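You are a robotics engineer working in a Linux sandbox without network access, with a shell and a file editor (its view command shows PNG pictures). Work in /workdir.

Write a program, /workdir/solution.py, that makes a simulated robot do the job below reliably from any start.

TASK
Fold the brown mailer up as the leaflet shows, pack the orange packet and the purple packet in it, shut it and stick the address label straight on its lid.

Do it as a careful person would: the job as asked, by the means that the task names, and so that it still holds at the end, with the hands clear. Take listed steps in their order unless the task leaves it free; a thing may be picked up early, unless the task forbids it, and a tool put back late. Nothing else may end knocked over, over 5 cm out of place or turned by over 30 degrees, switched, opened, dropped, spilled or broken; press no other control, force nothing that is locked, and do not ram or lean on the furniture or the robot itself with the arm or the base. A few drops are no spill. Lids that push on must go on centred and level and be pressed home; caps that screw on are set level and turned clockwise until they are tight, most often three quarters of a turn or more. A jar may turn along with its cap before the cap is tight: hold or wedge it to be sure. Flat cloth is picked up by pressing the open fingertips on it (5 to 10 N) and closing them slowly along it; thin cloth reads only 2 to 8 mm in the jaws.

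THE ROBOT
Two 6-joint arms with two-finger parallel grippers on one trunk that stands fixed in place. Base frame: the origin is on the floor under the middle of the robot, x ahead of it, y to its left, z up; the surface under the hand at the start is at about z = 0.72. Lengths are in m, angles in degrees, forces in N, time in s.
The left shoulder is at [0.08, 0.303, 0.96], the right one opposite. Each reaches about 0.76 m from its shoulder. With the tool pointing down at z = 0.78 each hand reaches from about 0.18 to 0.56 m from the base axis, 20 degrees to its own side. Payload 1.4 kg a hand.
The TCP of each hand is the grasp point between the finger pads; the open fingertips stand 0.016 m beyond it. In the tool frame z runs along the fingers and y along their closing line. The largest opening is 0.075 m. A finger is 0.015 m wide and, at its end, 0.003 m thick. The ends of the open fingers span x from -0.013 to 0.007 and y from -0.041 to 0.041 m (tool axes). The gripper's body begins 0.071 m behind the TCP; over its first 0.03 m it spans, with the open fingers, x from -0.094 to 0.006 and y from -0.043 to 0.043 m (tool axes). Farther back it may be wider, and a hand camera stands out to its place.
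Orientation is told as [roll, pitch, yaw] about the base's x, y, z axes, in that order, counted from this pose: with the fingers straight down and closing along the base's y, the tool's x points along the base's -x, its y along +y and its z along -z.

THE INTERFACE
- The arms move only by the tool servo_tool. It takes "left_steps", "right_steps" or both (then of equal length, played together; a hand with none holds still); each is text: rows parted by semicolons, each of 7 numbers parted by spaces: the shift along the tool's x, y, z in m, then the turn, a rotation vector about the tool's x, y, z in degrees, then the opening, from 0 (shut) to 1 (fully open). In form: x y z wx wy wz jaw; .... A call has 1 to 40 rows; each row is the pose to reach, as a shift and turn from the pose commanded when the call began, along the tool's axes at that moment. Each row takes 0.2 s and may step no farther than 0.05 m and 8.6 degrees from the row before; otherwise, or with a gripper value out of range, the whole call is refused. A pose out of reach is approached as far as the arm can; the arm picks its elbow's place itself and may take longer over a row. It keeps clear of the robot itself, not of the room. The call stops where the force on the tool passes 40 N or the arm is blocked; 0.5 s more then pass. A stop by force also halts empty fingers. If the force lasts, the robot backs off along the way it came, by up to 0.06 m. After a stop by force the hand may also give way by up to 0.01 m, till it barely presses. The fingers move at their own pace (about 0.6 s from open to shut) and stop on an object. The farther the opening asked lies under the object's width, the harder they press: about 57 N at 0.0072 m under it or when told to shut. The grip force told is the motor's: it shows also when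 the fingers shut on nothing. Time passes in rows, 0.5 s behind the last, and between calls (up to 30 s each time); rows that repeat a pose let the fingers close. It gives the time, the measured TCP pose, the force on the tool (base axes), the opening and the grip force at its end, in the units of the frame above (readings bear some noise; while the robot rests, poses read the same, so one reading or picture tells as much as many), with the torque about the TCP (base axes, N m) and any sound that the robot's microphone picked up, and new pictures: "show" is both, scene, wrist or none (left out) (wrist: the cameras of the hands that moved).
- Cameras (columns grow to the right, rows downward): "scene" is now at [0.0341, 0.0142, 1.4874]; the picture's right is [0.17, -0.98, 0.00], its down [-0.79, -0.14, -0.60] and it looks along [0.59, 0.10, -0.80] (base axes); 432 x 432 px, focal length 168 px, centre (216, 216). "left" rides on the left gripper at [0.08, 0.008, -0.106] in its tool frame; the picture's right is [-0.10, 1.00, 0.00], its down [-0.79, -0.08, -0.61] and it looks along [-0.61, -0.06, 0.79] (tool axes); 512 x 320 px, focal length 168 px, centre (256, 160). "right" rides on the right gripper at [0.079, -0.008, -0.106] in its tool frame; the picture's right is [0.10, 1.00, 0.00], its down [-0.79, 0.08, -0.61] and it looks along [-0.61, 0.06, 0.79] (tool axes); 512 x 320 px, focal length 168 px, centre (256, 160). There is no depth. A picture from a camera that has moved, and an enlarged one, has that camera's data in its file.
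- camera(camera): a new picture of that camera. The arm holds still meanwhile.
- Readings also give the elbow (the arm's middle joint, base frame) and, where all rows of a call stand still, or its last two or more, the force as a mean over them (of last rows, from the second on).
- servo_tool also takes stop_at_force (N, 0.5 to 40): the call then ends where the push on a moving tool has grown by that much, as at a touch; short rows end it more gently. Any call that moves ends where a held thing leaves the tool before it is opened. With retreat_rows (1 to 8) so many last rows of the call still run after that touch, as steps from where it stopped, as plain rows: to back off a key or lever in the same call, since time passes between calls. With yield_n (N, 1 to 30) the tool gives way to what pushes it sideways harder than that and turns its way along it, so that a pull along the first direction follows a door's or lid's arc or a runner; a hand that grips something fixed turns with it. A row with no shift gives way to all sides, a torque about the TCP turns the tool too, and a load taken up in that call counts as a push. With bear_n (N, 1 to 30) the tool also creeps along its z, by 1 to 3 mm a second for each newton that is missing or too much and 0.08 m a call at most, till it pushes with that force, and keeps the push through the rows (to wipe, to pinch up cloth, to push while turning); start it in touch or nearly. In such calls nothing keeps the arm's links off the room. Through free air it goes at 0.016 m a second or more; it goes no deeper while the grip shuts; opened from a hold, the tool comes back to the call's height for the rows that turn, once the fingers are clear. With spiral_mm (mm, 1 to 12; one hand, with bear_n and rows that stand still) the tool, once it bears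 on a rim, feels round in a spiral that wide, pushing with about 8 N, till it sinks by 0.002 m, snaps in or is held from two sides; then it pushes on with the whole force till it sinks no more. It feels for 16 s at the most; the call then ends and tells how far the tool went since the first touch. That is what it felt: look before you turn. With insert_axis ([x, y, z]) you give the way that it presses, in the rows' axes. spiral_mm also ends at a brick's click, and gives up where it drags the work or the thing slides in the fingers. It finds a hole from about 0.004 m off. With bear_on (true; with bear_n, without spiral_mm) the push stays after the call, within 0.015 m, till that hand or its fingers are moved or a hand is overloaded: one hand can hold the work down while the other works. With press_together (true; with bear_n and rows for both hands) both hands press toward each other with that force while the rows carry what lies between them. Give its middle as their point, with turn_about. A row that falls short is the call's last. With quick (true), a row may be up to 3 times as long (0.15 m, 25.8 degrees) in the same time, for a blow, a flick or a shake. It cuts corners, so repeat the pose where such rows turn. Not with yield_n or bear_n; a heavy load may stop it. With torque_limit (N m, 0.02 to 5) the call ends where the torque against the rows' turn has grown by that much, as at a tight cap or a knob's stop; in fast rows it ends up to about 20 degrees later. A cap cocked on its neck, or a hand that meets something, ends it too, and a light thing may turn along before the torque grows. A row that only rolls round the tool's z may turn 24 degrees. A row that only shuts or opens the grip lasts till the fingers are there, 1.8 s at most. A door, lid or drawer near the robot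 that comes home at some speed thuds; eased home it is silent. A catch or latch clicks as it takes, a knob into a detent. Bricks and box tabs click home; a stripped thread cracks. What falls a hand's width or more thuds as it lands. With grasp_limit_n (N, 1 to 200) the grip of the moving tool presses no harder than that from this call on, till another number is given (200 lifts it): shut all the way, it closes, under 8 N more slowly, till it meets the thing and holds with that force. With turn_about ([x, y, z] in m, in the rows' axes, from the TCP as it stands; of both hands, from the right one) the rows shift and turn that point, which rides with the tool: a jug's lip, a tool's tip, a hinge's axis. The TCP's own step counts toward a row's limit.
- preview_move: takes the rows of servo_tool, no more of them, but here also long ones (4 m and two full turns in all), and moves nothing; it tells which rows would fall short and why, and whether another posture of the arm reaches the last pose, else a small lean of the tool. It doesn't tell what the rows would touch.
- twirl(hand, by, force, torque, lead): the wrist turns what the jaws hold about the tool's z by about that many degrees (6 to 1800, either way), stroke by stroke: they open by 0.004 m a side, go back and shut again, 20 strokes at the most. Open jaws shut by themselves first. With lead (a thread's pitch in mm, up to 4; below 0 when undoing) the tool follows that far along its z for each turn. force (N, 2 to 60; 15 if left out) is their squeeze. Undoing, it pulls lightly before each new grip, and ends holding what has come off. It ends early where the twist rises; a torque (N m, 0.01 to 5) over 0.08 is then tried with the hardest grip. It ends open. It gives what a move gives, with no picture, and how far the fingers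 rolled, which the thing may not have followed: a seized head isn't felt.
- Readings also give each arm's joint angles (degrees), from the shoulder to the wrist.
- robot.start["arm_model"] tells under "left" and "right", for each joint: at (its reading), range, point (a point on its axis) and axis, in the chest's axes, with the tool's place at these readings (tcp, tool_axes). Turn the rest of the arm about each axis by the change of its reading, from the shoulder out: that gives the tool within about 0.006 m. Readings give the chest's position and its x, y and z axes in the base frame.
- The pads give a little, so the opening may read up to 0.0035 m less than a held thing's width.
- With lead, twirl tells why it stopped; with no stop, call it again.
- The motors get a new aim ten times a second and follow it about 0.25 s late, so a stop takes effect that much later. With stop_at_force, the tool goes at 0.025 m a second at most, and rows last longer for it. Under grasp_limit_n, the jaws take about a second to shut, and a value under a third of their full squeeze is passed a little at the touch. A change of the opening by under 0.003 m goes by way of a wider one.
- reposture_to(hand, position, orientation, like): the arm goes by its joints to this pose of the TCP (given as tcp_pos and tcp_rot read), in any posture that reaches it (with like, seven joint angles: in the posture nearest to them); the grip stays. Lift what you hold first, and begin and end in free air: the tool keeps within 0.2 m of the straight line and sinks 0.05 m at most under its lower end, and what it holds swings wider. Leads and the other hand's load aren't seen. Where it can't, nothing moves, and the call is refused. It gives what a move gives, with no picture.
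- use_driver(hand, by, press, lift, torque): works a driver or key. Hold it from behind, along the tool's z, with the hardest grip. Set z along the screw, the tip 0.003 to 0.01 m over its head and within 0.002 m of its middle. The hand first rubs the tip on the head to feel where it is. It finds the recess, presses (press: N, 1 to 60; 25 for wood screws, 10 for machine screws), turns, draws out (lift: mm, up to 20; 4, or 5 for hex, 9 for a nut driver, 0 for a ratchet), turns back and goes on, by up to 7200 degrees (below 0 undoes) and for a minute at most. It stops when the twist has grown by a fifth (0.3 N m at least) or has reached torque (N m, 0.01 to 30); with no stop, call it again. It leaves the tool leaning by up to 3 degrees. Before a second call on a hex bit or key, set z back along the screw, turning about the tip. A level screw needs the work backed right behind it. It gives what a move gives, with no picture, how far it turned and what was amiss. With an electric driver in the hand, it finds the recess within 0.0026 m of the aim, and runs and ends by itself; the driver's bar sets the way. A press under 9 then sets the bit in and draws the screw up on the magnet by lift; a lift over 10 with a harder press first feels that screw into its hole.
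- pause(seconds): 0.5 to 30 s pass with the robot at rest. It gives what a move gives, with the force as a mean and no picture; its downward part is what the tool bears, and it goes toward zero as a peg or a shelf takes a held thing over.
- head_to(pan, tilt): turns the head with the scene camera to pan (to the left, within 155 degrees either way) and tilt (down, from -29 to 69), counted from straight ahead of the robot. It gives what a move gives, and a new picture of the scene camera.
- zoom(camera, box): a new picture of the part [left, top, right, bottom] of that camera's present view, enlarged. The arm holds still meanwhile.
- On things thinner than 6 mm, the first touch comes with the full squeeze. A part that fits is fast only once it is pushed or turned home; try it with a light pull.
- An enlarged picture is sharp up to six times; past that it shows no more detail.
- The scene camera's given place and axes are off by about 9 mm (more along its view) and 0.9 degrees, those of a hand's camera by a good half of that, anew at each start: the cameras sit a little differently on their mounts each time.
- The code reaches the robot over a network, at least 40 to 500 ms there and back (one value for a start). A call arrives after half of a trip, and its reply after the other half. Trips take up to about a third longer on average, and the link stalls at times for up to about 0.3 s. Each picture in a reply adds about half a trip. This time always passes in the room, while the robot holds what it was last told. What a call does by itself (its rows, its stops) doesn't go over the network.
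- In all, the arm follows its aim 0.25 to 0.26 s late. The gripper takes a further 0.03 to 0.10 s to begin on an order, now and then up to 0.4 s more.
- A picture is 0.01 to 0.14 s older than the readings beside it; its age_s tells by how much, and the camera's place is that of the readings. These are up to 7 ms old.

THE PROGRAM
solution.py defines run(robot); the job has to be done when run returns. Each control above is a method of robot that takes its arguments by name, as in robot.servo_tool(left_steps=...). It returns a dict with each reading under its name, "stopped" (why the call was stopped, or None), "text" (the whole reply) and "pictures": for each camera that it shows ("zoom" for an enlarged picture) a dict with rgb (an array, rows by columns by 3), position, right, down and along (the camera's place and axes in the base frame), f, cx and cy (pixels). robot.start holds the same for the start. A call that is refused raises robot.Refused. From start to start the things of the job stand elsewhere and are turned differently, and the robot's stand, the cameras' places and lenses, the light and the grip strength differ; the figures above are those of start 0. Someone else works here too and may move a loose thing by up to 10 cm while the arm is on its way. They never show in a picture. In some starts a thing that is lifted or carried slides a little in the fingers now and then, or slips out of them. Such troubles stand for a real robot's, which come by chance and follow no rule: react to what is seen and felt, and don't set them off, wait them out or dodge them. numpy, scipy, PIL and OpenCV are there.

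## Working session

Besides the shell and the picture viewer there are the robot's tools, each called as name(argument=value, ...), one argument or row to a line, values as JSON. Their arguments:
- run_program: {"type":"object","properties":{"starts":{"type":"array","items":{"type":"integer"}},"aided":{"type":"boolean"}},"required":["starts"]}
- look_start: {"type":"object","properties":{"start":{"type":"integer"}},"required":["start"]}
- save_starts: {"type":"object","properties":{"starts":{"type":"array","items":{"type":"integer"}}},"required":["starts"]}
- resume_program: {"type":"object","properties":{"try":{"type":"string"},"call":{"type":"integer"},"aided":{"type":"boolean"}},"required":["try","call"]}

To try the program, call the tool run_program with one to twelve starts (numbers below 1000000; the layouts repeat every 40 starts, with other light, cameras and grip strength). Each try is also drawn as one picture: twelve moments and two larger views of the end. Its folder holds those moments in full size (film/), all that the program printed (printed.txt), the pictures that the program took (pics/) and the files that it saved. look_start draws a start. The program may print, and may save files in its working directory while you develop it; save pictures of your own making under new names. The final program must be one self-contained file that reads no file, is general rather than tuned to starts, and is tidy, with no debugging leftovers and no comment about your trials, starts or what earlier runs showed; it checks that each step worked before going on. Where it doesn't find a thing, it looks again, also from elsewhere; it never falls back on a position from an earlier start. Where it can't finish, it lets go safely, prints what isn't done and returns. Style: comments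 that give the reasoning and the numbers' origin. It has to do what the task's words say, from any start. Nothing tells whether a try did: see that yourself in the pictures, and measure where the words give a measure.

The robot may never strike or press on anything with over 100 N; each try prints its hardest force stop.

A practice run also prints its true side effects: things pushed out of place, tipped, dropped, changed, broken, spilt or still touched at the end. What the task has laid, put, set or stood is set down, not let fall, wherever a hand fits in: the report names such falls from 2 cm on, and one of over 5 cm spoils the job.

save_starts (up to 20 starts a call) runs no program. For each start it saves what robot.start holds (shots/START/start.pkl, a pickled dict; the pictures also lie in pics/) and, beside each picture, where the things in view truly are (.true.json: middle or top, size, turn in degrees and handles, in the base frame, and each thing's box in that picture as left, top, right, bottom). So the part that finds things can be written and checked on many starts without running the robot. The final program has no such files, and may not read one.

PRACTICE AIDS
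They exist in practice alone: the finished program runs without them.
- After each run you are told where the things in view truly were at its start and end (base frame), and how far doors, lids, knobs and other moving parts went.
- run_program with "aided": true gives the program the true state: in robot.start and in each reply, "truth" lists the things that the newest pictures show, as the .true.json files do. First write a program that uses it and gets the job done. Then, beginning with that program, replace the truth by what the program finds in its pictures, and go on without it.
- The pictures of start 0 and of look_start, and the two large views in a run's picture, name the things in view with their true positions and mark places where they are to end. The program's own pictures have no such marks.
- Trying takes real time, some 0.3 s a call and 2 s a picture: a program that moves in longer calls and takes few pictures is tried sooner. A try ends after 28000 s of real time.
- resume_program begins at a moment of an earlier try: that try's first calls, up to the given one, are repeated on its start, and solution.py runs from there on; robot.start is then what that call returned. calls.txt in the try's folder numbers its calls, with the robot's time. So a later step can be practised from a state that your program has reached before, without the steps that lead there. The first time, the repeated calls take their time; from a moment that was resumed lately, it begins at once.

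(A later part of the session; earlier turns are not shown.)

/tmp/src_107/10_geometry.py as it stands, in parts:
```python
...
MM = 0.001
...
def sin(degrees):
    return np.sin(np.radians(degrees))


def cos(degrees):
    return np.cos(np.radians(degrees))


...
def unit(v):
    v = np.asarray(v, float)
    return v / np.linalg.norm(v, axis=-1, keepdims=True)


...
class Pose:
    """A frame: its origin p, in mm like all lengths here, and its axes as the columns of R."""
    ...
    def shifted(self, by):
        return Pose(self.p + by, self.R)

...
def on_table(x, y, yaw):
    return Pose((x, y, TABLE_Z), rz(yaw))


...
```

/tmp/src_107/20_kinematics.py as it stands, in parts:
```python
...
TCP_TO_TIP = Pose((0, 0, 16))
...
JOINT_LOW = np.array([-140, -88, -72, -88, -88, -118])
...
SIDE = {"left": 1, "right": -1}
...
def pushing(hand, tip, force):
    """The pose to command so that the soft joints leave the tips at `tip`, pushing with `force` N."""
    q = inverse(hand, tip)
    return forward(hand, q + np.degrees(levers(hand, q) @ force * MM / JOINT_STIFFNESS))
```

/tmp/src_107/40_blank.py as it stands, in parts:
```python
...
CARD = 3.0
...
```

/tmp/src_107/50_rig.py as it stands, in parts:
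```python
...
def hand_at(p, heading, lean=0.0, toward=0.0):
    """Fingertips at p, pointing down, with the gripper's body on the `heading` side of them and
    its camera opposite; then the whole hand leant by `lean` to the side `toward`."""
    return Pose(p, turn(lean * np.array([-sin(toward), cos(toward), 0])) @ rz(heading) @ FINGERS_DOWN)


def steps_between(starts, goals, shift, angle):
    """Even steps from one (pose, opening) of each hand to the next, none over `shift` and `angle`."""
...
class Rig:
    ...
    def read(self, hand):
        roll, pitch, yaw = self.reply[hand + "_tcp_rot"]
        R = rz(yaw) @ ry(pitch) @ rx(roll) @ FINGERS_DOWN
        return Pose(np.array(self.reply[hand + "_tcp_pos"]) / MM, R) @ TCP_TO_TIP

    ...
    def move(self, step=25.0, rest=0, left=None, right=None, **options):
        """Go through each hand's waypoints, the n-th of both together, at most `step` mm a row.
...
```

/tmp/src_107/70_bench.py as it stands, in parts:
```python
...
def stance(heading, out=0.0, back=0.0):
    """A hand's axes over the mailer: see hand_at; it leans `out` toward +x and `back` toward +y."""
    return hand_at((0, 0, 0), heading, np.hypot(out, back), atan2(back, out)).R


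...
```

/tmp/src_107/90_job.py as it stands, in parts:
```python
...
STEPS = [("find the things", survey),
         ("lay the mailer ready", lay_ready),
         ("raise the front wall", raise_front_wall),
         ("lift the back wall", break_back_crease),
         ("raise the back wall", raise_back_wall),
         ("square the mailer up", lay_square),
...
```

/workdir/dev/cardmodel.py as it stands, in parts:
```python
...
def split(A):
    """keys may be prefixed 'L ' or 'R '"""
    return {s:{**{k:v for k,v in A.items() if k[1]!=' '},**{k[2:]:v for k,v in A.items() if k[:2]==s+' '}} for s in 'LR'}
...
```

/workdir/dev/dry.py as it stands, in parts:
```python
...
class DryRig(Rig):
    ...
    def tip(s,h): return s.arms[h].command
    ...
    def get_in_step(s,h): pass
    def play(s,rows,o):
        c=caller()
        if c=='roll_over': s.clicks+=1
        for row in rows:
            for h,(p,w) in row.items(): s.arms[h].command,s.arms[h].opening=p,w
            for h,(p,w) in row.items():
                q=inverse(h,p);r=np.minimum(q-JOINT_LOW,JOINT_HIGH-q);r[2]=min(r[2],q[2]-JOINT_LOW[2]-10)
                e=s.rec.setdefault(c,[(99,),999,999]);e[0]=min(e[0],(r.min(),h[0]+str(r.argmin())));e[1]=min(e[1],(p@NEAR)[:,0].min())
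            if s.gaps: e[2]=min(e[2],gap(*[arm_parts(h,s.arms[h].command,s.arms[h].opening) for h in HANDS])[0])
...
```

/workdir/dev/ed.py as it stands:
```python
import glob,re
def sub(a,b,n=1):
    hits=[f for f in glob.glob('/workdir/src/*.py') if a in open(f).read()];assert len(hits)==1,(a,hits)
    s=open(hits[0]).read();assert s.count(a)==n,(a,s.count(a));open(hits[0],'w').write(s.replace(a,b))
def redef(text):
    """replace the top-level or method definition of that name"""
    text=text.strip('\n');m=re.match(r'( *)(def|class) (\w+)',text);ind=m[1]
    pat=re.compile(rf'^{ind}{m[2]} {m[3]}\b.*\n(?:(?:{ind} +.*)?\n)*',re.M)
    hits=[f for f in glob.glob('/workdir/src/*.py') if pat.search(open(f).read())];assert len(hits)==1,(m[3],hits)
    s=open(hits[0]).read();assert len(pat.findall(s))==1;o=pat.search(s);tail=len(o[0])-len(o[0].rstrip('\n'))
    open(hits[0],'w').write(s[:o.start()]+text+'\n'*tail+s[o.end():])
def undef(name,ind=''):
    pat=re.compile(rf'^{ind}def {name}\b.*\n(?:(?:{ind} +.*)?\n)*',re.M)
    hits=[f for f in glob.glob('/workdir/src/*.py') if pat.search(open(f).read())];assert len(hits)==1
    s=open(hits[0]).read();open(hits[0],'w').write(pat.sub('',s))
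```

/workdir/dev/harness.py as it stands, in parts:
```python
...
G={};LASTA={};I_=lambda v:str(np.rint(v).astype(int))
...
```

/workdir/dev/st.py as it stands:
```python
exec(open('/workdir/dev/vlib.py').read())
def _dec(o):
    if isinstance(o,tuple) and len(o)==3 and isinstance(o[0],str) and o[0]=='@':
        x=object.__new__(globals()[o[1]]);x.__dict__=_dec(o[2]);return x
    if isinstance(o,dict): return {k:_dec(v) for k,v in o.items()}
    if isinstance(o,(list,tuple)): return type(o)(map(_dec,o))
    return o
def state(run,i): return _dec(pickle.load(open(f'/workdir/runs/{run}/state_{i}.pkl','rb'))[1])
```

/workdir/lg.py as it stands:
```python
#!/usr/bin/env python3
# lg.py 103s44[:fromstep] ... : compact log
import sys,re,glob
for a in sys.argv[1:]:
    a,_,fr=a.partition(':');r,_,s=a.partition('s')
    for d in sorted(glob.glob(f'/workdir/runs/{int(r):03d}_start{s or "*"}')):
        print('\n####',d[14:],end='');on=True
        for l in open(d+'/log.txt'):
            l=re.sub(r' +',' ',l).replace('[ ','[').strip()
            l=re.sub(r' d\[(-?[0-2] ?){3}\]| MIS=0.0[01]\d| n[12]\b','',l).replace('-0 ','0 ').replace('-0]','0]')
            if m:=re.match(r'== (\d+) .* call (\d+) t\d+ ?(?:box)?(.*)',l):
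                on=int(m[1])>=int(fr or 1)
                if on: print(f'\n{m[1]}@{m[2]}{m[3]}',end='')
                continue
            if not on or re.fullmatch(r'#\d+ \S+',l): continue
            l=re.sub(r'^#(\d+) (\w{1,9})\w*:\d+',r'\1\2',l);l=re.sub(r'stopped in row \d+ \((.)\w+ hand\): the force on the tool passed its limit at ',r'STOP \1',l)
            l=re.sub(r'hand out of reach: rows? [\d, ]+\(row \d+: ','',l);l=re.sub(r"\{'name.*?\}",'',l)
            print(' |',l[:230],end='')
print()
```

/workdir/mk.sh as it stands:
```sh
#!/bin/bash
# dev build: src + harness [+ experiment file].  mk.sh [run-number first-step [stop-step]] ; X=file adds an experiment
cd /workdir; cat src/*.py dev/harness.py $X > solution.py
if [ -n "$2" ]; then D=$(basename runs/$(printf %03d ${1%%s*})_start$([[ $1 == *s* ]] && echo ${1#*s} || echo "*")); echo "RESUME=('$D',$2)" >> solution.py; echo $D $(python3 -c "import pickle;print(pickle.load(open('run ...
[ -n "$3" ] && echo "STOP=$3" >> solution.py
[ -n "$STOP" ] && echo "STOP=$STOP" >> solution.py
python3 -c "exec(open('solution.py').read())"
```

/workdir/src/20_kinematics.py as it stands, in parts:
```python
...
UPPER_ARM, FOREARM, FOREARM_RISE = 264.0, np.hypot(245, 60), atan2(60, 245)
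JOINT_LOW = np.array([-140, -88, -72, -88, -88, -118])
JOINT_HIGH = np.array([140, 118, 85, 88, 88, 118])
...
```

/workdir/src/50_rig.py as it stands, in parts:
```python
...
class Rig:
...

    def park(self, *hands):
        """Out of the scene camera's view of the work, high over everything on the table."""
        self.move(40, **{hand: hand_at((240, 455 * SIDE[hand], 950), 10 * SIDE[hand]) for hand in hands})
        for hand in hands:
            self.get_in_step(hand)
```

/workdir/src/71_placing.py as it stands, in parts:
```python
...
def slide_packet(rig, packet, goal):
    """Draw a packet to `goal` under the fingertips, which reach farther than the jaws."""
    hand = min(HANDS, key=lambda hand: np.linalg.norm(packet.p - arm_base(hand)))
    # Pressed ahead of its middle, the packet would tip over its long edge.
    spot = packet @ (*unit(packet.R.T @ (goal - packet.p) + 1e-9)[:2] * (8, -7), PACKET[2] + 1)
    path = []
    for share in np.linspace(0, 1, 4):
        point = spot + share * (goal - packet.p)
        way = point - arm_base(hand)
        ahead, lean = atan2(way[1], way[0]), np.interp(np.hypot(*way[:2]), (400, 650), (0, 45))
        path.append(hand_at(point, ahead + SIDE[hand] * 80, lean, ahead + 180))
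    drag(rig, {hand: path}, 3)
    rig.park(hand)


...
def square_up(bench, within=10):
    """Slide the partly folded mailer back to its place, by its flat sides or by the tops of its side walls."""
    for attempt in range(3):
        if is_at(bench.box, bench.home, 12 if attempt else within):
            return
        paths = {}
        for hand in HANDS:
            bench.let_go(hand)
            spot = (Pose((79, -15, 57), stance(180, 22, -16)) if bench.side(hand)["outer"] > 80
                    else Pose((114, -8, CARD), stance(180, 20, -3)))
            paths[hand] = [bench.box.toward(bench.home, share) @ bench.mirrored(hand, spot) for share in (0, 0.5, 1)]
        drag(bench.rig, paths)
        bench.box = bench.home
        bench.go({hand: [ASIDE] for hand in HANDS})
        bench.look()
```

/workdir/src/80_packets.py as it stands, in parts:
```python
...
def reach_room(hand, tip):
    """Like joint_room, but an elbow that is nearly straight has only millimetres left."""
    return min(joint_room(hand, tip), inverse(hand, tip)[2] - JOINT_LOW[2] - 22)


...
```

```bash
cd /workdir && python3 - <<'E'
exec(open('dev/ed.py').read())
sub("JOINT_LOW = np.array([-140, -88, -72, -88, -88, -118])","JOINT_LOW = np.array([-140, -88, -63, -88, -88, -118])       # at -76 the elbow is straight and may flip")
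sub("- JOINT_LOW[2] - 22)","- JOINT_LOW[2] - 13)")
redef('''
    def park(self, *hands):
        """Out of the scene camera's view of the work, high over everything on the table."""
        poses = {hand: hand_at((240, 455 * SIDE[hand], 950), 10 * SIDE[hand]) for hand in hands}
        self.move(40, **poses)
        for hand, pose in poses.items():
            if np.linalg.norm(self.tip(hand).p - pose.p) > 60:
                # An elbow that has flipped only comes back by way of the joints.
                self.reply = self.robot.reposture_to(
                    hand=hand, position=list(pose @ -TCP_TO_TIP.p * MM), orientation=[0, 0, 10 * SIDE[hand]],
                    like=self.robot.start[hand + "_joint angles"])
                self.arms[hand].in_step = False
            self.get_in_step(hand)
''')
E
sed -i 's/JOINT_LOW\[2\]-10/JOINT_LOW[2]-1/' dev/dry.py; STOP=3 ./mk.sh
```

```text
(no output)
```

run_program(
  starts=[44,57,59,73],
  aided=true,
)

```text
start 44: the program ran to its end; ended at 366 s after 225 calls; force stops 0; side effects: none; picture: runs/109_start44/film.png
truly, at the start (base frame, m): brown mailer middle [0.482, 0.138, 0.721], turned 153.0 degrees; orange packet middle [0.371, 0.377, 0.728], turned -80.0 degrees; brown mailer inside top [0.48, 0.135, 0.723], turned 153.0 degrees; purple packet middle [0.54, 0.371, 0.728], turned 140.0 degrees; address label middle [0.551, -0.284, 0.795], turned -58.0 degrees; brown mailer right front ear middle [0.427, 0.255, 0.721], turned to -0.0 degrees (shut 90.0, open 0.0); brown mailer right lid wing middle [0.328, 0.039, 0.721], turned to 0.0 degrees (shut 90.0, open 0.0); brown mailer right wall top middle [0.356, 0.203, 0.721], turned to 0.0 degrees (shut 90.0, open 0.0); brown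 mailer right outer wall middle [0.384, 0.189, 0.721], turned to -0.0 degrees (shut 90.0, open 0.0); brown mailer right inner wall middle [0.329, 0.217, 0.721], turned to 0.0 degrees (shut 90.0, open 0.0); brown mailer tuck flap middle [0.375, -0.069, 0.721], turned to -0.0 degrees (shut 90.0, open 0.0); brown mailer front wall middle [0.519, 0.209, 0.721], turned to 0.0 degrees (shut 90.0, open 0.0); brown mailer lid middle [0.41, -0.003, 0.721], turned to -0.0 degrees (shut 90.0, open 0.0); brown mailer right back ear middle [0.355, 0.115, 0.721], turned to 0.0 degrees (shut 90.0, open 0.0); brown mailer back wall middle [0.445, 0.067, 0.721], turned to -0.0 degrees (shut 90.0, open 0.0); brown mailer left lid wing middle [0.491, -0.045, 0.721], turned to 0.0 degrees (shut 90.0, open 0.0)
truly, at the end (base frame, m): brown mailer middle [0.382, 0.046, 0.722], turned -86.0 degrees; orange packet middle [0.371, 0.377, 0.728], turned -80.0 degrees; brown mailer inside top [0.386, 0.047, 0.723], turned -86.0 degrees; purple packet middle [0.54, 0.371, 0.728], turned 140.0 degrees; address label middle [0.551, -0.284, 0.795], turned -58.0 degrees; brown mailer left front ear middle [0.315, 0.143, 0.747], turned to -17.2 degrees (shut 90.0, open 0.0); brown mailer right front ear middle [0.33, -0.06, 0.747], turned to -17.2 degrees (shut 90.0, open 0.0); brown mailer right inner wall middle [0.395, -0.125, 0.722], turned to -0.0 degrees (shut 90.0, open 0.0); brown mailer left inner wall middle [0.369, 0.218, 0.722], turned to 0.1 degrees (shut 90.0, open 0.0); brown mailer left wall top middle [0.372, 0.188, 0.722], turned to 0.2 degrees (shut 90.0, open 0.0); brown mailer right wall top middle [0.393, -0.095, 0.722], turned to 0.4 degrees (shut 90.0, open 0.0); brown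 mailer left outer wall middle [0.374, 0.157, 0.721], turned to -0.0 degrees (shut 90.0, open 0.0); brown mailer right outer wall middle [0.39, -0.064, 0.722], turned to -0.0 degrees (shut 90.0, open 0.0); brown mailer right back ear middle [0.468, -0.05, 0.722], turned to 0.1 degrees (shut 90.0, open 0.0); brown mailer left back ear middle [0.453, 0.155, 0.722], turned to 0.3 degrees (shut 90.0, open 0.0); brown mailer front wall middle [0.329, 0.042, 0.749], turned to 88.5 degrees (shut 90.0, open 0.0)
truly, parts that move: brown mailer right front ear turns from 90 (shut) to 0 (open) degrees: -0 at the start, -35.9 to 0.2 on the way, -17.2 at the end; brown mailer right lid wing turns from 90 (shut) to 0 (open) degrees: 0 at the start, -0.1 to 0.1 on the way, 0.1 at the end; brown mailer right wall top turns from 90 (shut) to 0 (open) degrees: 0 at the start, 0 to 0.4 on the way, 0.4 at the end; brown mailer right outer wall turns from 90 (shut) to 0 (open) degrees: -0 at the start, -0 to 0.2 on the way, -0 at the end; brown mailer right inner wall turns from 90 (shut) to 0 (open) degrees: 0 at the start, 0 to 0 on the way, -0 at the end; brown mailer tuck flap turns from 90 (shut) to 0 (open) degrees: -0 at the start, -0 to 0.3 on the way, 0 at the end; brown mailer front wall turns from 90 (shut) to 0 (open) degrees: 0 at the start, 0 to 148.6 on the way, 88.5 at the end; brown mailer lid turns from 90 (shut) to 0 (open) degrees: -0 at the start, -0 to -0 on the way, 0 at the end

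start 57: the program ran to its end; ended at 357 s after 222 calls; force stops 0; side effects: none; picture: runs/109_start57/film.png
truly, at the start (base frame, m): brown mailer middle [0.335, -0.021, 0.721], turned -108.0 degrees; orange packet middle [0.264, 0.206, 0.728], turned 83.0 degrees; brown mailer inside top [0.338, -0.022, 0.723], turned -108.0 degrees; purple packet middle [0.362, 0.287, 0.728], turned -130.0 degrees; address label middle [0.292, -0.333, 0.795], turned -57.0 degrees; brown mailer right outer wall middle [0.301, -0.127, 0.721], turned to -0.0 degrees (shut 90.0, open 0.0); brown mailer right wall top middle [0.291, -0.156, 0.721], turned to 0.0 degrees (shut 90.0, open 0.0); brown mailer right inner wall middle [0.282, -0.185, 0.721], turned to 0.0 degrees (shut 90.0, open 0.0); brown mailer right back ear middle [0.378, -0.143, 0.721], turned to 0.0 degrees (shut 90.0, open 0.0); brown mailer right front ear middle [0.228, -0.095, 0.721], turned to -0.0 degrees (shut 90.0, open 0.0); brown mailer left front ear middle [0.291, 0.101, 0.721], turned to -0.0 degrees (shut 90.0, open 0.0); brown mailer back wall middle [0.411, -0.045, 0.721], turned to -0.0 degrees (shut 90.0, open 0.0); brown mailer front wall middle [0.259, 0.003, 0.721], turned to 0.0 degrees (shut 90.0, open 0.0); label feeder middle [0.332, -0.306, 0.757], turned -57.0 degrees; brown mailer left wall top middle [0.378, 0.114, 0.721], turned to 0.0 degrees (shut 90.0, open 0.0); brown mailer left outer wall middle [0.368, 0.085, 0.721], turned to -0.0 degrees (shut 90.0, open 0.0)
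truly, at the end (base frame, m): brown mailer middle [0.323, 0.067, 0.722], turned -93.0 degrees; orange packet middle [0.31, 0.377, 0.728], turned 100.0 degrees; brown mailer inside top [0.327, 0.066, 0.723], turned -93.0 degrees; purple packet middle [0.382, 0.349, 0.728], turned -122.0 degrees; address label middle [0.292, -0.333, 0.795], turned -57.0 degrees; brown mailer left front ear middle [0.269, 0.172, 0.747], turned to -14.6 degrees (shut 90.0, open 0.0); brown mailer right front ear middle [0.258, -0.032, 0.747], turned to -14.6 degrees (shut 90.0, open 0.0); brown mailer right inner wall middle [0.313, -0.105, 0.722], turned to -0.0 degrees (shut 90.0, open 0.0); brown mailer left inner wall middle [0.332, 0.238, 0.722], turned to 0.2 degrees (shut 90.0, open 0.0); brown mailer right wall top middle [0.315, -0.075, 0.722], turned to 0.6 degrees (shut 90.0, open 0.0); brown mailer left wall top middle [0.331, 0.208, 0.722], turned to 0.6 degrees (shut 90.0, open 0.0); brown mailer left outer wall middle [0.329, 0.177, 0.722], turned to -0.0 degrees (shut 90.0, open 0.0); brown mailer right outer wall middle [0.317, -0.044, 0.721], turned to -0.0 degrees (shut 90.0, open 0.0); brown mailer right back ear middle [0.396, -0.04, 0.722], turned to 0.2 degrees (shut 90.0, open 0.0); brown mailer left back ear middle [0.407, 0.165, 0.722], turned to 0.2 degrees (shut 90.0, open 0.0); brown mailer front wall middle [0.269, 0.07, 0.749], turned to 87.9 degrees (shut 90.0, open 0.0)
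truly, parts that move: brown mailer right outer wall turns from 90 (shut) to 0 (open) degrees: -0 at the start, -0.1 to 0.2 on the way, -0 at the end; brown mailer right wall top turns from 90 (shut) to 0 (open) degrees: 0 at the start, 0 to 0.6 on the way, 0.6 at the end; brown mailer right inner wall turns from 90 (shut) to 0 (open) degrees: 0 at the start, 0 to 0 on the way, -0 at the end; brown mailer right back ear turns from 90 (shut) to 0 (open) degrees: 0 at the start, -0.1 to 0.2 on the way, 0.2 at the end; brown mailer right front ear turns from 90 (shut) to 0 (open) degrees: -0 at the start, -30.8 to 0.1 on the way, -14.6 at the end; brown mailer left front ear turns from 90 (shut) to 0 (open) degrees: -0 at the start, -30.8 to -0 on the way, -14.6 at the end; brown mailer back wall turns from 90 (shut) to 0 (open) degrees: -0 at the start, -0.2 to 0.2 on the way, -0 at the end; brown mailer front wall turns from 90 (shut) to 0 (open) degrees: 0 at the start, 0 to 147.5 on the way, 87.9 at the end

start 59: the program ran to its end; ended at 364 s after 182 calls; force stops 0; side effects: none; picture: runs/109_start59/film.png
truly, at the start (base frame, m): brown mailer middle [0.528, 0.09, 0.721], turned 123.0 degrees; orange packet middle [0.692, 0.199, 0.728], turned 155.0 degrees; brown mailer inside top [0.525, 0.087, 0.723], turned 123.0 degrees; purple packet middle [0.624, 0.329, 0.728], turned 163.0 degrees; address label middle [0.464, -0.233, 0.795], turned -91.0 degrees; brown mailer tuck flap middle [0.333, -0.038, 0.721], turned to -0.0 degrees (shut 90.0, open 0.0); brown mailer left lid wing middle [0.445, -0.074, 0.721], turned to 0.0 degrees (shut 90.0, open 0.0); brown mailer lid middle [0.395, 0.003, 0.721], turned to -0.0 degrees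 (shut 90.0, open 0.0); label feeder middle [0.512, -0.234, 0.757], turned -91.0 degrees; brown mailer right lid wing middle [0.344, 0.08, 0.721], turned to 0.0 degrees (shut 90.0, open 0.0); brown mailer right inner wall middle [0.434, 0.234, 0.721], turned to 0.0 degrees (shut 90.0, open 0.0); brown mailer right back ear middle [0.406, 0.133, 0.721], turned to 0.0 degrees (shut 90.0, open 0.0); brown mailer right wall top middle [0.451, 0.208, 0.721], turned to 0.0 degrees (shut 90.0, open 0.0); brown mailer back wall middle [0.461, 0.046, 0.721], turned to -0.0 degrees (shut 90.0, open 0.0); brown mailer left back ear middle [0.518, -0.039, 0.721], turned to 0.0 degrees (shut 90.0, open 0.0); brown mailer right outer wall middle [0.467, 0.183, 0.721], turned to -0.0 degrees (shut 90.0, open 0.0)
truly, at the end (base frame, m): brown mailer middle [0.413, 0.116, 0.721], turned -86.0 degrees; orange packet middle [0.718, 0.234, 0.728], turned 156.0 degrees; brown mailer inside top [0.417, 0.117, 0.723], turned -86.0 degrees; purple packet middle [0.624, 0.329, 0.728], turned 163.0 degrees; address label middle [0.464, -0.233, 0.795], turned -91.0 degrees; brown mailer right front ear middle [0.36, 0.011, 0.747], turned to -16.1 degrees (shut 90.0, open 0.0); brown mailer left front ear middle [0.347, 0.214, 0.747], turned to -16.1 degrees (shut 90.0, open 0.0); brown mailer right inner wall middle [0.423, -0.055, 0.722], turned to 0.1 degrees (shut 90.0, open 0.0); brown mailer left inner wall middle [0.402, 0.288, 0.722], turned to 0.2 degrees (shut 90.0, open 0.0); brown mailer right wall top middle [0.422, -0.025, 0.722], turned to -0.1 degrees (shut 90.0, open 0.0); brown mailer left wall top middle [0.404, 0.258, 0.722], turned to -0.2 degrees (shut 90.0, open 0.0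); brown mailer right outer wall middle [0.42, 0.006, 0.722], turned to 0.1 degrees (shut 90.0, open 0.0); brown mailer left outer wall middle [0.406, 0.227, 0.722], turned to 0.0 degrees (shut 90.0, open 0.0); brown mailer right back ear middle [0.498, 0.019, 0.722], turned to 0.3 degrees (shut 90.0, open 0.0); brown mailer left back ear middle [0.485, 0.224, 0.722], turned to 0.1 degrees (shut 90.0, open 0.0); brown mailer front wall middle [0.36, 0.113, 0.749], turned to 88.3 degrees (shut 90.0, open 0.0)
truly, parts that move: brown mailer tuck flap turns from 90 (shut) to 0 (open) degrees: -0 at the start, -0 to 0.2 on the way, 0.2 at the end; brown mailer left lid wing turns from 90 (shut) to 0 (open) degrees: 0 at the start, 0 to 0.2 on the way, 0 at the end; brown mailer lid turns from 90 (shut) to 0 (open) degrees: -0 at the start, -0 to 0.1 on the way, 0 at the end; brown mailer right lid wing turns from 90 (shut) to 0 (open) degrees: 0 at the start, -0.1 to 0.1 on the way, 0.1 at the end; brown mailer right inner wall turns from 90 (shut) to 0 (open) degrees: 0 at the start, 0 to 0.2 on the way, 0.1 at the end; brown mailer right back ear turns from 90 (shut) to 0 (open) degrees: 0 at the start, -0.1 to 0.3 on the way, 0.3 at the end; brown mailer right wall top turns from 90 (shut) to 0 (open) degrees: 0 at the start, -0.2 to 0.5 on the way, -0.1 at the end; brown mailer back wall turns from 90 (shut) to 0 (open) degrees: -0 at the start, -0.1 to -0 on the way, 0 at the end

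start 73: the program ran to its end; ended at 516 s after 364 calls; force stops 0; side effects: none; picture: runs/109_start73/film.png
truly, at the start (base frame, m): brown mailer middle [0.355, -0.185, 0.721], turned 34.0 degrees; orange packet middle [0.398, 0.129, 0.728], turned 166.0 degrees; brown mailer inside top [0.353, -0.182, 0.723], turned 34.0 degrees; purple packet middle [0.557, 0.116, 0.728], turned -31.0 degrees; address label middle [0.36, -0.419, 0.795], turned -95.0 degrees; axle cap middle [0.345, 0.484, 0.742], turned 81.0 degrees; paper bobbin middle [0.42, 0.56, 0.777], turned -118.0 degrees; pin cap middle [0.28, 0.485, 0.738], turned -47.0 degrees; bobbin cradle middle [0.365, 0.53, 0.73], turned -90.0 degrees; wooden hub middle [0.29, 0.565, 0.746], turned -118.0 degrees; brown mailer left outer wall middle [0.263, -0.247, 0.721], turned to -0.0 degrees (shut 90.0, open 0.0); brown mailer left front ear middle [0.314, -0.308, 0.721], turned to -0.0 degrees (shut 90.0, open 0.0); brown mailer left wall top middle [0.238, -0.264, 0.721], turned to 0.0 degrees (shut 90.0, open 0.0); brown mailer left inner wall middle [0.212, -0.281, 0.721], turned to 0.0 degrees (shut 90.0, open 0.0); brown mailer front wall middle [0.4, -0.252, 0.721], turned to 0.0 degrees (shut 90.0, open 0.0); brown mailer left back ear middle [0.226, -0.177, 0.721], turned to 0.0 degrees (shut 90.0, open 0.0)
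truly, at the end (base frame, m): brown mailer middle [0.347, 0.111, 0.722], turned -73.0 degrees; orange packet middle [0.374, 0.381, 0.728], turned -155.0 degrees; brown mailer inside top [0.351, 0.112, 0.723], turned -73.0 degrees; purple packet middle [0.633, 0.315, 0.728], turned -22.0 degrees; address label middle [0.36, -0.419, 0.795], turned -95.0 degrees; pin cap middle [0.28, 0.485, 0.738], turned -47.0 degrees; wooden hub middle [0.29, 0.565, 0.746], turned -118.0 degrees; axle cap middle [0.345, 0.484, 0.742], turned 81.0 degrees; label feeder middle [0.408, -0.423, 0.757], turned -95.0 degrees; bobbin cradle middle [0.365, 0.53, 0.73], turned -90.0 degrees; paper bobbin middle [0.42, 0.56, 0.777], turned -118.0 degrees; brown mailer left inner wall middle [0.297, 0.276, 0.722], turned to -0.0 degrees (shut 90.0, open 0.0); brown mailer left wall top middle [0.306, 0.247, 0.722], turned to 0.0 degrees (shut 90.0, open 0.0); brown mailer left outer wall middle [0.315, 0.217, 0.722], turned to 0.0 degrees (shut 90.0, open 0.0); brown mailer left front ear middle [0.242, 0.187, 0.722], turned to 0.1 degrees (shut 90.0, open 0.0); side guide middle [0.35, -0.71, 0.728], turned -90.0 degrees
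truly, parts that move: brown mailer left outer wall turns from 90 (shut) to 0 (open) degrees: -0 at the start, -0 to 0.1 on the way, 0 at the end; brown mailer left front ear turns from 90 (shut) to 0 (open) degrees: -0 at the start, -0.1 to 0.2 on the way, 0.1 at the end; brown mailer left wall top turns from 90 (shut) to 0 (open) degrees: 0 at the start, 0 to 0 on the way, 0 at the end; brown mailer left inner wall turns from 90 (shut) to 0 (open) degrees: 0 at the start, 0 to 0 on the way, -0 at the end; brown mailer front wall turns from 90 (shut) to 0 (open) degrees: 0 at the start, 0 to 0.1 on the way, 0.1 at the end; brown mailer left back ear turns from 90 (shut) to 0 (open) degrees: 0 at the start, 0 to 0.1 on the way, 0.1 at the end; brown mailer lid turns from 90 (shut) to 0 (open) degrees: -0 at the start, -0.1 to -0 on the way, -0 at the end; brown mailer back wall turns from 90 (shut) to 0 (open) degrees: -0 at the start, -0 to -0 on the way, -0 at the end
```

```bash
cd /workdir; ./lg.py 109
```

```text
#### 109_start44
1@34 [486 134] 152 | 48lay_ready mv[2 1 2] | 66lay_ready mv[3 -1 0] | 114lay_ready mv[3 -1 1] | 160lay_ready mv[3 -1 0] | 171lay_ready mv[3 0 2]
2@173 [378 45] -86 | 180raise_fro mv[0 3 0] F=12/9 | 187raise_fro mv[1 6 -1] | 194raise_fro mv[0 4 -1] F=19. | 203raise_fro F=44. | 215raise_fro F=88. Lfe=-18. Rfe=-18. | 225square_up mv[-3 5 -1]
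3@225 [385 43] -86
#### 109_start57
1@34 [336 -11] -106 | #46 find purple packet [353 313] 55 c0.98 | #58 find purple packet [355 328] 58 c0.97 | #74 find purple packet [357 351] 59 c0.97 | #88 find orange packet [288 316] 100 c0.93 | #104 find orange packet [297 384] 102 c0.94 d[-3 -2 0] | #106 find purple packet [370 358] 59 c0.98 d[2 3 -1] | 133lay_ready mv[2 0 2]
2@135 [314 74] -90 | ! 137 pinch_up:10 left the arm would meet the robot's body; short by 0.004 m and 1.0 degrees) | ! 138 pinch_up:11 left the arm would meet the robot's body; short by 0.005 m and 1.0 degrees) | 143raise_fro F=9. | 151raise_fro mv[0 5 -1] F=15. | ! 157 draw_front_wall_up:9 left the arm would meet the robot's body; short by 0.019 m and 3.0 degrees) | ! 158 draw_front_wall_up:10 left the arm would meet the robot's body; short by 0.004 m and 0.0 degrees) | 170raise_fro mv[1 4 -1] F=22. | 188raise_fro mv[1 2 -1] F=26. | 197raise_fro F=47. | 210raise_fro F=88. Lfe=-15. Rfe=-16. | 222square_up mv[0 6 -1]
3@222 [321 75] -91
#### 109_start59
1@34 [519 86] 123 | #42 find orange packet [709 228] 156 c0.95 | 59lay_ready mv[2 1 1] | 74lay_ready mv[5 0 1] | 134lay_ready mv[1 -1 2]
2@148 [398 110] -85 | 155raise_fro F=14/11 | 164raise_fro mv[-2 4 -1] F=23. | 168raise_fro F=47. | 181raise_fro F=88. Lfe=-16. Rfe=-17.
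3@182 [404 114] -87
#### 109_start73
1@34 [352 -191] 32 | #44 find orange packet [400 206] -4 c0.89 | #57 find orange packet [387 325] 15 c0.95 d[4 0 0] | #68 find orange packet [387 357] 22 c0.95 d[3 0 1] | #79 find orange packet [386 373] 24 c0.95 d[4 0 1] | #94 find purple packet [601 195] 152 c0.97 d[-3 -2 1] | 109lay_ready mv[4 2 2] | #126 find purple packet [634 277] 156 c0.96 d[-4 -1 1] | #139 find purple packet [642 299] 157 c0.96 d[-4 -2 1] | 153lay_ready mv[2 1 2] | 169lay_ready mv[-2 0 2] | 183lay_ready mv[-3 0 -1] d[-3 0 0] | 216lay_ready mv[-3 0 0] | 231lay_ready mv[-6 0 -1] | 244lay_ready mv[-1 -1 2] | 271lay_ready mv[-3 -2 -2] | 286lay_ready d[0 -3 0] | 316lay_ready mv[-4 -1 -2] | 331lay_ready mv[0 0 2] | 362lay_ready d[0 -3 0] | EXC Failed('the mailer does not slide into place') ['lay_ready:for attempt in attempts(16, "the mailer ', 'attempts:raise Failed(complaint)']
```

```bash
cd /workdir && cat > dev/drags.py <<'E'
import sys,re,glob,numpy as np
def rz(a): a=np.radians(a);return np.array([[np.cos(a),-np.sin(a)],[np.sin(a),np.cos(a)]])
for a in sys.argv[1:]:
    r,s=a.split('s');L=[re.sub(r' +',' ',l).replace('[ ','[') for l in open(f'/workdir/runs/{int(r):03d}_start{s}/trace.txt')];G=[];g=[];print(a)
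    for l in L:
        if re.search(' (drag|lean_on):',l): g.append(l)
        elif g: G.append(g);g=[]
    V=lambda t:np.array(t.split(),float)
    def P(l): return {h:(V(p)*(-1 if h=='l' else 1,1,1),V(e),V(f)) for h,p,e,f in re.findall(r'\|(.) \[(.*?)\] e\[(.*?)\] F\[(.*?)\]',l)},V(re.search(r' d\[(.*?)\]',l)[1])
    for g in G:
        if '|l' not in g[0] or '|r' not in g[0]: continue
        try: (p0,d0),(p1,d1)=P(g[1]),P(g[-2]);i=[k for k,l in enumerate(g) if ' drag:' in l][2+('drag:15' in g[2])];pm,_=P(g[i])
        except Exception: continue
        s=g[0].split()[0]+f' n{i-2},{len(g)-i-2}'
        for h in 'lr':
            on=rz(d0[2])@p0[h][0][:2]+d0[:2];on1=rz(d1[2])@p1[h][0][:2]+d1[:2]
            s+=f" |{h} at{p0[h][0][:2].astype(int)} go{(p1[h][0]-p0[h][0])[:2].astype(int)} slip{np.rint(on1-on).astype(int)} N{pm[h][2][2]:.0f},{p1[h][2][2]:.0f} e{np.hypot(*pm[h][1][:2]):.0f},{np.hypot(*p1[h][1][:2]):.0f}"
        print(re.sub(r' +',' ',s).replace('[ ','['))
E
python3 dev/drags.py 109s73 107s73 109s44 107s44
```

```text
109s73
#95 n4,4 |l at[91 165] go[63 -11] slip[13 0] N3,7 e5,15 |r at[0 -81] go[59 -10] slip[22 -4] N6,9 e8,19
#140 n3,4 |l at[92 166] go[54 45] slip[8 9] N4,3 e10,3 |r at[-99 -78] go[56 45] slip[10 9] N4,6 e7,13
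#156 n3,4 |l at[92 166] go[109 130] slip[24 23] N2,2 e4,3 |r at[-98 -78] go[110 131] slip[25 24] N4,7 e10,6
#172 n2,3 |l at[0 226] go[194 -98] slip[212 -85] N1,2 e1,11 |r at[-2 -79] go[-94 106] slip[-33 30] N6,8 e8,7
#186 n3,4 |l at[92 165] go[74 5] slip[28 3] N3,5 e7,12 |r at[-1 -79] go[75 6] slip[38 1] N3,8 e2,30
#202 n4,4 |l at[-1 225] go[199 -121] slip[150 5] N3,3 e2,7 |r at[99 -76] go[-156 -13] slip[-32 -3] N4,4 e10,7
#219 n2,4 |l at[-1 226] go[54 40] slip[36 16] N2,8 e3,26 |r at[100 -77] go[52 39] slip[18 10] N6,8 e9,1
#234 n3,1 |l at[-93 166] go[173 33] slip[83 59] N6,5 e7,6 |r at[113 -1] go[-75 -61] slip[-16 -15] N6,9 e17,16
#247 n2,0 |l at[-93 165] go[67 34] slip[25 25] N7,7 e9,9 |r at[164 0] go[-38 -61] slip[-11 -14] N8,8 e14,14
#258 n3,4 |l at[-92 163] go[28 67] slip[37 54] N2,7 e2,22 |r at[165 1] go[-6 32] slip[-4 11] N4,9 e6,30
#274 n2,4 |l at[-93 164] go[39 55] slip[44 52] N2,6 e3,15 |r at[164 0] go[-2 9] slip[-1 2] N5,7 e10,6
#289 n3,3 |l at[-93 164] go[42 52] slip[42 52] N1,4 e1,17 |r at[164 -1] go[0 0] slip[0 0] N7,7 e1,1
#304 n3,3 |l at[-93 164] go[42 53] slip[38 50] N1,5 e3,17 |r at[164 -1] go[0 1] slip[0 2] N7,6 e1,1
#319 n3,3 |l at[-92 165] go[39 50] slip[34 47] N1,3 e1,13 |r at[164 -1] go[-1 0] slip[-2 1] N7,5 e1,2
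#334 n2,4 |l at[-93 164] go[35 47] slip[35 45] N4,4 e4,15 |r at[165 -1] go[-1 0] slip[-1 -2] N7,6 e1,2
#349 n3,4 |l at[-92 164] go[33 44] slip[33 44] N1,4 e1,19 |r at[164 -1] go[0 0] slip[0 0] N6,6 e1,1
107s73
#89 n1,2 |l at[92 165] go[62 -16] slip[11 -1] N9,5 e14,17 |r at[0 -80] go[65 -17] slip[22 -5] N5,6 e12,6
#111 n1,3 |l at[90 165] go[152 170] slip[24 31] N5,5 e7,5 |r at[-101 -77] go[149 167] slip[25 24] N8,4 e14,26
#124 n1,2 |l at[-1 226] go[185 -112] slip[203 -82] N3,4 e3,4 |r at[-1 -79] go[-108 100] slip[-27 19] N12,8 e14,12
#136 n1,5 |l at[-1 226] go[82 9] slip[24 3] N6,5 e11,7 |r at[-2 -79] go[89 13] slip[36 7] N9,7 e21,27
#151 n1,5 |l at[-1 225] go[192 -125] slip[48 2] N10,6 e4,3 |r at[98 -77] go[-168 -9] slip[-43 -16] N9,11 e18,32
#166 n1,5 |l at[-92 165] go[93 36] slip[29 37] N8,7 e11,17 |r at[164 -1] go[-59 -86] slip[-11 -14] N11,11 e26,31
#181 n1,5 |l at[-93 164] go[17 50] slip[6 23] N10,7 e14,25 |r at[164 -1] go[-22 6] slip[-12 3] N10,7 e17,19
#196 n1,5 |l at[-91 164] go[5 23] slip[-1 9] N6,5 e10,17 |r at[164 -1] go[-9 3] slip[-5 2] N8,7 e11,17
#267 n1,3 |l at[-115 -10] go[-2 -35] slip[-3 -13] N5,12 e33,46 |r at[115 -10] go[-3 -19] slip[-3 -9] N8,12 e26,35
#298 n1,4 |l at[-115 -8] go[4 -26] slip[3 -19] N4,11 e30,49 |r at[114 -9] go[1 -10] slip[1 -7] N11,12 e24,43
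#329 n1,4 |l at[-114 -9] go[8 -33] slip[5 -26] N4,15 e31,52 |r at[114 -9] go[5 -11] slip[3 -8] N13,14 e28,52
#340 n1,3 |l at[-114 -10] go[6 -25] slip[6 -22] N5,10 e29,41 |r at[114 -9] go[2 -7] slip[2 -8] N12,15 e24,39
#350 n1,4 |l at[-114 -9] go[5 -24] slip[4 -22] N6,12 e30,50 |r at[113 -8] go[3 -8] slip[2 -6] N13,16 e24,39
109s44
#35 n3,4 |l at[101 -78] go[-39 -5] slip[-12 -2] N7,6 e12,10 |r at[0 223] go[-44 -5] slip[-12 0] N4,9 e4,21
#51 n5,4 |l at[1 -80] go[105 83] slip[21 10] N5,2 e11,1 |r at[93 164] go[-191 3] slip[-144 17] N3,5 e1,20
#69 n2,4 |l at[0 -80] go[-46 13] slip[-31 8] N1,8 e3,23 |r at[2 225] go[-48 11] slip[-28 6] N4,7 e2,15
#84 n4,4 |l at[-98 -79] go[157 -4] slip[18 4] N6,5 e11,4 |r at[100 75] go[-128 80] slip[-57 72] N2,8 e1,25
#101 n3,4 |l at[-164 -1] go[52 -83] slip[5 -4] N8,4 e16,2 |r at[100 77] go[-51 63] slip[-38 81] N2,6 e3,20
#117 n3,4 |l at[-165 0] go[15 -41] slip[1 0] N7,3 e16,4 |r at[99 78] go[-25 43] slip[-29 67] N2,5 e2,24
#133 n2,4 |l at[-166 -1] go[0 1] slip[0 1] N5,4 e6,8 |r at[99 77] go[-30 68] slip[-23 55] N4,6 e2,21
#148 n2,4 |l at[-165 0] go[1 1] slip[2 1] N4,7 e5,2 |r at[100 79] go[-22 54] slip[-19 50] N2,6 e1,21
#163 n2,0 |l at[-165 0] go[3 3] slip[7 0] N0,0 e2,2 |r at[99 76] go[-19 49] slip[2 7] N6,6 e9,9
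#217 n3,0 |l at[-113 -9] go[7 -21] slip[3 -7] N2,2 e19,19 |r at[114 -8] go[7 -5] slip[3 -3] N8,8 e28,28
107s44
#35 n1,1 |l at[101 -77] go[-44 -6] slip[-10 -4] N4,5 e7,4 |r at[0 224] go[-40 -2] slip[-6 0] N6,7 e11,14
#46 n1,5 |l at[100 -78] go[45 177] slip[20 31] N10,8 e15,18 |r at[93 166] go[-185 1] slip[-29 27] N8,6 e10,16
#61 n1,5 |l at[-99 -79] go[164 -22] slip[17 0] N11,7 e19,10 |r at[165 -2] go[-52 175] slip[3 45] N7,4 e13,19
#76 n1,1 |l at[-114 -1] go[57 -70] slip[14 -11] N10,11 e21,16 |r at[165 0] go[53 -28] slip[13 -2] N11,12 e26,26
#121 n1,5 |l at[-114 -9] go[34 -57] slip[16 -28] N6,12 e29,36 |r at[115 -11] go[22 -2] slip[9 -4] N13,14 e27,53
#133 n1,5 |l at[-114 -9] go[15 -30] slip[9 -18] N6,10 e25,26 |r at[113 -8] go[12 -4] slip[7 -4] N14,15 e23,41
```

```bash
cd /workdir && python3 - <<'E'
exec(open('dev/ed.py').read())
redef('''
def drag(rig, paths, press=8.0):
    """Press with shut fingertips, and take what lies under them along each hand's path. The tips
    grip it with a friction of 1, the table with 0.4. They go 20 mm at a time, and after each such
    stage the aim is set anew by how high they lie and how far they trail."""
    rig.move(30, **{hand: [(path[0].shifted(z * Z), 0) for z in (90, 12)] for hand, path in paths.items()})
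    rig.move(5, **{hand: path[0].shifted(-4 * Z) for hand, path in paths.items()})
    # The tips creep ahead of what is under them, so they go a little farther than it has to.
    paths = {hand: path + [path[-1].shifted(unit(path[-1].p - path[-2].p + 1e-9) * min(8, np.linalg.norm(path[-1].p - path[0].p) / 4))]
             for hand, path in paths.items()}
    corners = [{hand: (pose, 0) for hand, pose in zip(paths, poses)} for poses in zip(*paths.values())]
    stages = [stage for start, end in zip(corners, corners[1:]) for stage in steps_between(start, end, 20, 90)]
    extra, ways = {hand: np.zeros(3) for hand in paths}, {}
    for before, stage in zip(corners[:1] + stages, stages + stages[-1:]):
        goals = {hand: Pose((*pose.p[:2], rig.tip(hand).p[2]), pose.R) for hand, (pose, _) in stage.items()}
        if stage is not before:
            ways = {hand: stage[hand][0].p - before[hand][0].p for hand in paths}
        rig.move(8, **{hand: pushing(hand, goal, extra[hand] + press * (0.4 * ways[hand] / (np.linalg.norm(ways[hand]) + 1) - Z))
                       for hand, goal in goals.items()})
        for hand, goal in goals.items():
            extra[hand] += 0.1 * (goal.p - rig.tip(hand).p) * (1, 1, 0)
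            extra[hand] *= min(1, 6 / (np.linalg.norm(extra[hand]) + 1e-9))
    rig.move(15, **{hand: [pushing(hand, rig.tip(hand), -press * Z), rig.tip(hand).shifted(2 * Z),
                           rig.tip(hand).shifted(90 * Z)] for hand in paths})
''')
sub("drag(rig, {hand: path}, 3)","drag(rig, {hand: path}, 5)")
sub("else Pose((114, -8, CARD), stance(180, 20, -3)))","else Pose((160, -8, CARD), stance(180, 4, -3)))")
s=open('dev/drags.py').read().replace("i=[k for k,l in enumerate(g) if ' drag:' in l][2+('drag:15' in g[2])]","i=len(g)//2");open('dev/drags.py','w').write(s)
E
cat > /tmp/x.py <<'E'
def shake(b):
    h=b.home
    for d in((22,0,-8),(0,0,0),(10,-25,6),(0,0,0)):
        b.home=on_table(h.p[0]+d[0],h.p[1]+d[1],h.yaw+d[2]);square_up(b,5)
STEPS.insert(3,('shake',shake))
E
X=/tmp/x.py STOP=4 ./mk.sh
```

```text
(no output)
```

run_program(
  starts=[44,73],
  aided=true,
)

```text
start 44: the program ran to its end; ended at 305 s after 194 calls; force stops 0; side effects: none; picture: runs/110_start44/film.png
truly, at the start (base frame, m): brown mailer middle [0.482, 0.138, 0.721], turned 153.0 degrees; orange packet middle [0.371, 0.377, 0.728], turned -80.0 degrees; brown mailer inside top [0.48, 0.135, 0.723], turned 153.0 degrees; purple packet middle [0.54, 0.371, 0.728], turned 140.0 degrees; address label middle [0.551, -0.284, 0.795], turned -58.0 degrees; brown mailer right front ear middle [0.427, 0.255, 0.721], turned to -0.0 degrees (shut 90.0, open 0.0); brown mailer right lid wing middle [0.328, 0.039, 0.721], turned to 0.0 degrees (shut 90.0, open 0.0); brown mailer right wall top middle [0.356, 0.203, 0.721], turned to 0.0 degrees (shut 90.0, open 0.0); brown mailer right outer wall middle [0.384, 0.189, 0.721], turned to -0.0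 degrees (shut 90.0, open 0.0); brown mailer right inner wall middle [0.329, 0.217, 0.721], turned to 0.0 degrees (shut 90.0, open 0.0); brown mailer tuck flap middle [0.375, -0.069, 0.721], turned to -0.0 degrees (shut 90.0, open 0.0); brown mailer front wall middle [0.519, 0.209, 0.721], turned to 0.0 degrees (shut 90.0, open 0.0); brown mailer lid middle [0.41, -0.003, 0.721], turned to -0.0 degrees (shut 90.0, open 0.0); brown mailer right back ear middle [0.355, 0.115, 0.721], turned to 0.0 degrees (shut 90.0, open 0.0); brown mailer back wall middle [0.445, 0.067, 0.721], turned to -0.0 degrees (shut 90.0, open 0.0); brown mailer left lid wing middle [0.491, -0.045, 0.721], turned to 0.0 degrees (shut 90.0, open 0.0)
truly, at the end (base frame, m): brown mailer middle [0.38, 0.037, 0.722], turned -84.0 degrees; orange packet middle [0.371, 0.377, 0.728], turned -80.0 degrees; brown mailer inside top [0.384, 0.037, 0.723], turned -84.0 degrees; purple packet middle [0.54, 0.371, 0.728], turned 140.0 degrees; address label middle [0.551, -0.284, 0.795], turned -58.0 degrees; brown mailer right front ear middle [0.331, -0.071, 0.747], turned to -16.3 degrees (shut 90.0, open 0.0); brown mailer left front ear middle [0.31, 0.132, 0.747], turned to -16.3 degrees (shut 90.0, open 0.0); brown mailer left inner wall middle [0.362, 0.208, 0.722], turned to 0.5 degrees (shut 90.0, open 0.0); brown mailer right inner wall middle [0.398, -0.135, 0.722], turned to 0.3 degrees (shut 90.0, open 0.0); brown mailer right wall top middle [0.395, -0.104, 0.722], turned to -0.2 degrees (shut 90.0, open 0.0); brown mailer left wall top middle [0.365, 0.178, 0.722], turned to -0.5 degrees (shut 90.0, open 0.0); brown mailer right outer wall middle [0.392, -0.074, 0.722], turned to 0.0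 degrees (shut 90.0, open 0.0); brown mailer left outer wall middle [0.368, 0.147, 0.722], turned to 0.0 degrees (shut 90.0, open 0.0); brown mailer right back ear middle [0.469, -0.057, 0.722], turned to 0.3 degrees (shut 90.0, open 0.0); brown mailer left back ear middle [0.447, 0.147, 0.722], turned to 0.2 degrees (shut 90.0, open 0.0); brown mailer front wall middle [0.327, 0.031, 0.749], turned to 88.0 degrees (shut 90.0, open 0.0)
truly, parts that move: brown mailer right front ear turns from 90 (shut) to 0 (open) degrees: -0 at the start, -34.2 to 0.1 on the way, -16.3 at the end; brown mailer right lid wing turns from 90 (shut) to 0 (open) degrees: 0 at the start, 0 to 0.1 on the way, 0.1 at the end; brown mailer right wall top turns from 90 (shut) to 0 (open) degrees: 0 at the start, -0.5 to 0.2 on the way, -0.2 at the end; brown mailer right outer wall turns from 90 (shut) to 0 (open) degrees: -0 at the start, -0.1 to 0.3 on the way, 0 at the end; brown mailer right inner wall turns from 90 (shut) to 0 (open) degrees: 0 at the start, 0 to 0.6 on the way, 0.3 at the end; brown mailer tuck flap turns from 90 (shut) to 0 (open) degrees: -0 at the start, -0 to 0.4 on the way, 0.4 at the end; brown mailer front wall turns from 90 (shut) to 0 (open) degrees: 0 at the start, 0 to 148.3 on the way, 88 at the end; brown mailer lid turns from 90 (shut) to 0 (open) degrees: -0 at the start, -0.1 to 0.1 on the way, 0 at the end

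start 73: the program ran to its end; ended at 486 s after 339 calls; force stops 0; side effects: none; picture: runs/110_start73/film.png
truly, at the start (base frame, m): brown mailer middle [0.355, -0.185, 0.721], turned 34.0 degrees; orange packet middle [0.398, 0.129, 0.728], turned 166.0 degrees; brown mailer inside top [0.353, -0.182, 0.723], turned 34.0 degrees; purple packet middle [0.557, 0.116, 0.728], turned -31.0 degrees; address label middle [0.36, -0.419, 0.795], turned -95.0 degrees; axle cap middle [0.345, 0.484, 0.742], turned 81.0 degrees; paper bobbin middle [0.42, 0.56, 0.777], turned -118.0 degrees; pin cap middle [0.28, 0.485, 0.738], turned -47.0 degrees; bobbin cradle middle [0.365, 0.53, 0.73], turned -90.0 degrees; wooden hub middle [0.29, 0.565, 0.746], turned -118.0 degrees; brown mailer left outer wall middle [0.263, -0.247, 0.721], turned to -0.0 degrees (shut 90.0, open 0.0); brown mailer left front ear middle [0.314, -0.308, 0.721], turned to -0.0 degrees (shut 90.0, open 0.0); brown mailer left wall top middle [0.238, -0.264, 0.721], turned to 0.0 degrees (shut 90.0, open 0.0); brown mailer left inner wall middle [0.212, -0.281, 0.721], turned to 0.0 degrees (shut 90.0, open 0.0); brown mailer front wall middle [0.4, -0.252, 0.721], turned to 0.0 degrees (shut 90.0, open 0.0); brown mailer left back ear middle [0.226, -0.177, 0.721], turned to 0.0 degrees (shut 90.0, open 0.0)
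truly, at the end (base frame, m): brown mailer middle [0.375, 0.095, 0.722], turned -82.0 degrees; orange packet middle [0.38, 0.368, 0.728], turned -169.0 degrees; brown mailer inside top [0.379, 0.095, 0.723], turned -82.0 degrees; purple packet middle [0.635, 0.274, 0.728], turned -22.0 degrees; address label middle [0.36, -0.419, 0.795], turned -95.0 degrees; brown mailer right front ear middle [0.331, -0.015, 0.747], turned to -12.8 degrees (shut 90.0, open 0.0); brown mailer left front ear middle [0.303, 0.188, 0.747], turned to -12.8 degrees (shut 90.0, open 0.0); brown mailer right inner wall middle [0.399, -0.076, 0.722], turned to 0.3 degrees (shut 90.0, open 0.0); brown mailer left inner wall middle [0.352, 0.265, 0.722], turned to 0.5 degrees (shut 90.0, open 0.0); brown mailer right wall top middle [0.395, -0.046, 0.722], turned to -0.3 degrees (shut 90.0, open 0.0); brown mailer left wall top middle [0.356, 0.235, 0.722], turned to -0.5 degrees (shut 90.0, open 0.0); brown mailer right outer wall middle [0.391, -0.015, 0.722], turned to -0.0 degrees (shut 90.0, open 0.0); brown mailer left outer wall middle [0.36, 0.205, 0.722], turned to 0.0 degrees (shut 90.0, open 0.0); brown mailer right back ear middle [0.467, 0.004, 0.722], turned to 0.3 degrees (shut 90.0, open 0.0); brown mailer left back ear middle [0.439, 0.207, 0.722], turned to 0.3 degrees (shut 90.0, open 0.0); brown mailer front wall middle [0.322, 0.087, 0.749], turned to 87.1 degrees (shut 90.0, open 0.0)
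truly, parts that move: brown mailer left outer wall turns from 90 (shut) to 0 (open) degrees: -0 at the start, -0 to 0.9 on the way, 0 at the end; brown mailer left front ear turns from 90 (shut) to 0 (open) degrees: -0 at the start, -27.9 to 0.2 on the way, -12.8 at the end; brown mailer left wall top turns from 90 (shut) to 0 (open) degrees: 0 at the start, -0.5 to 0 on the way, -0.5 at the end; brown mailer left inner wall turns from 90 (shut) to 0 (open) degrees: 0 at the start, 0 to 0.6 on the way, 0.5 at the end; brown mailer front wall turns from 90 (shut) to 0 (open) degrees: 0 at the start, 0 to 146.8 on the way, 87.1 at the end; brown mailer left back ear turns from 90 (shut) to 0 (open) degrees: 0 at the start, 0 to 0.4 on the way, 0.3 at the end; brown mailer lid turns from 90 (shut) to 0 (open) degrees: -0 at the start, -0.1 to 0.1 on the way, 0 at the end; brown mailer back wall turns from 90 (shut) to 0 (open) degrees: -0 at the start, -0.1 to 0.1 on the way, -0 at the end
```

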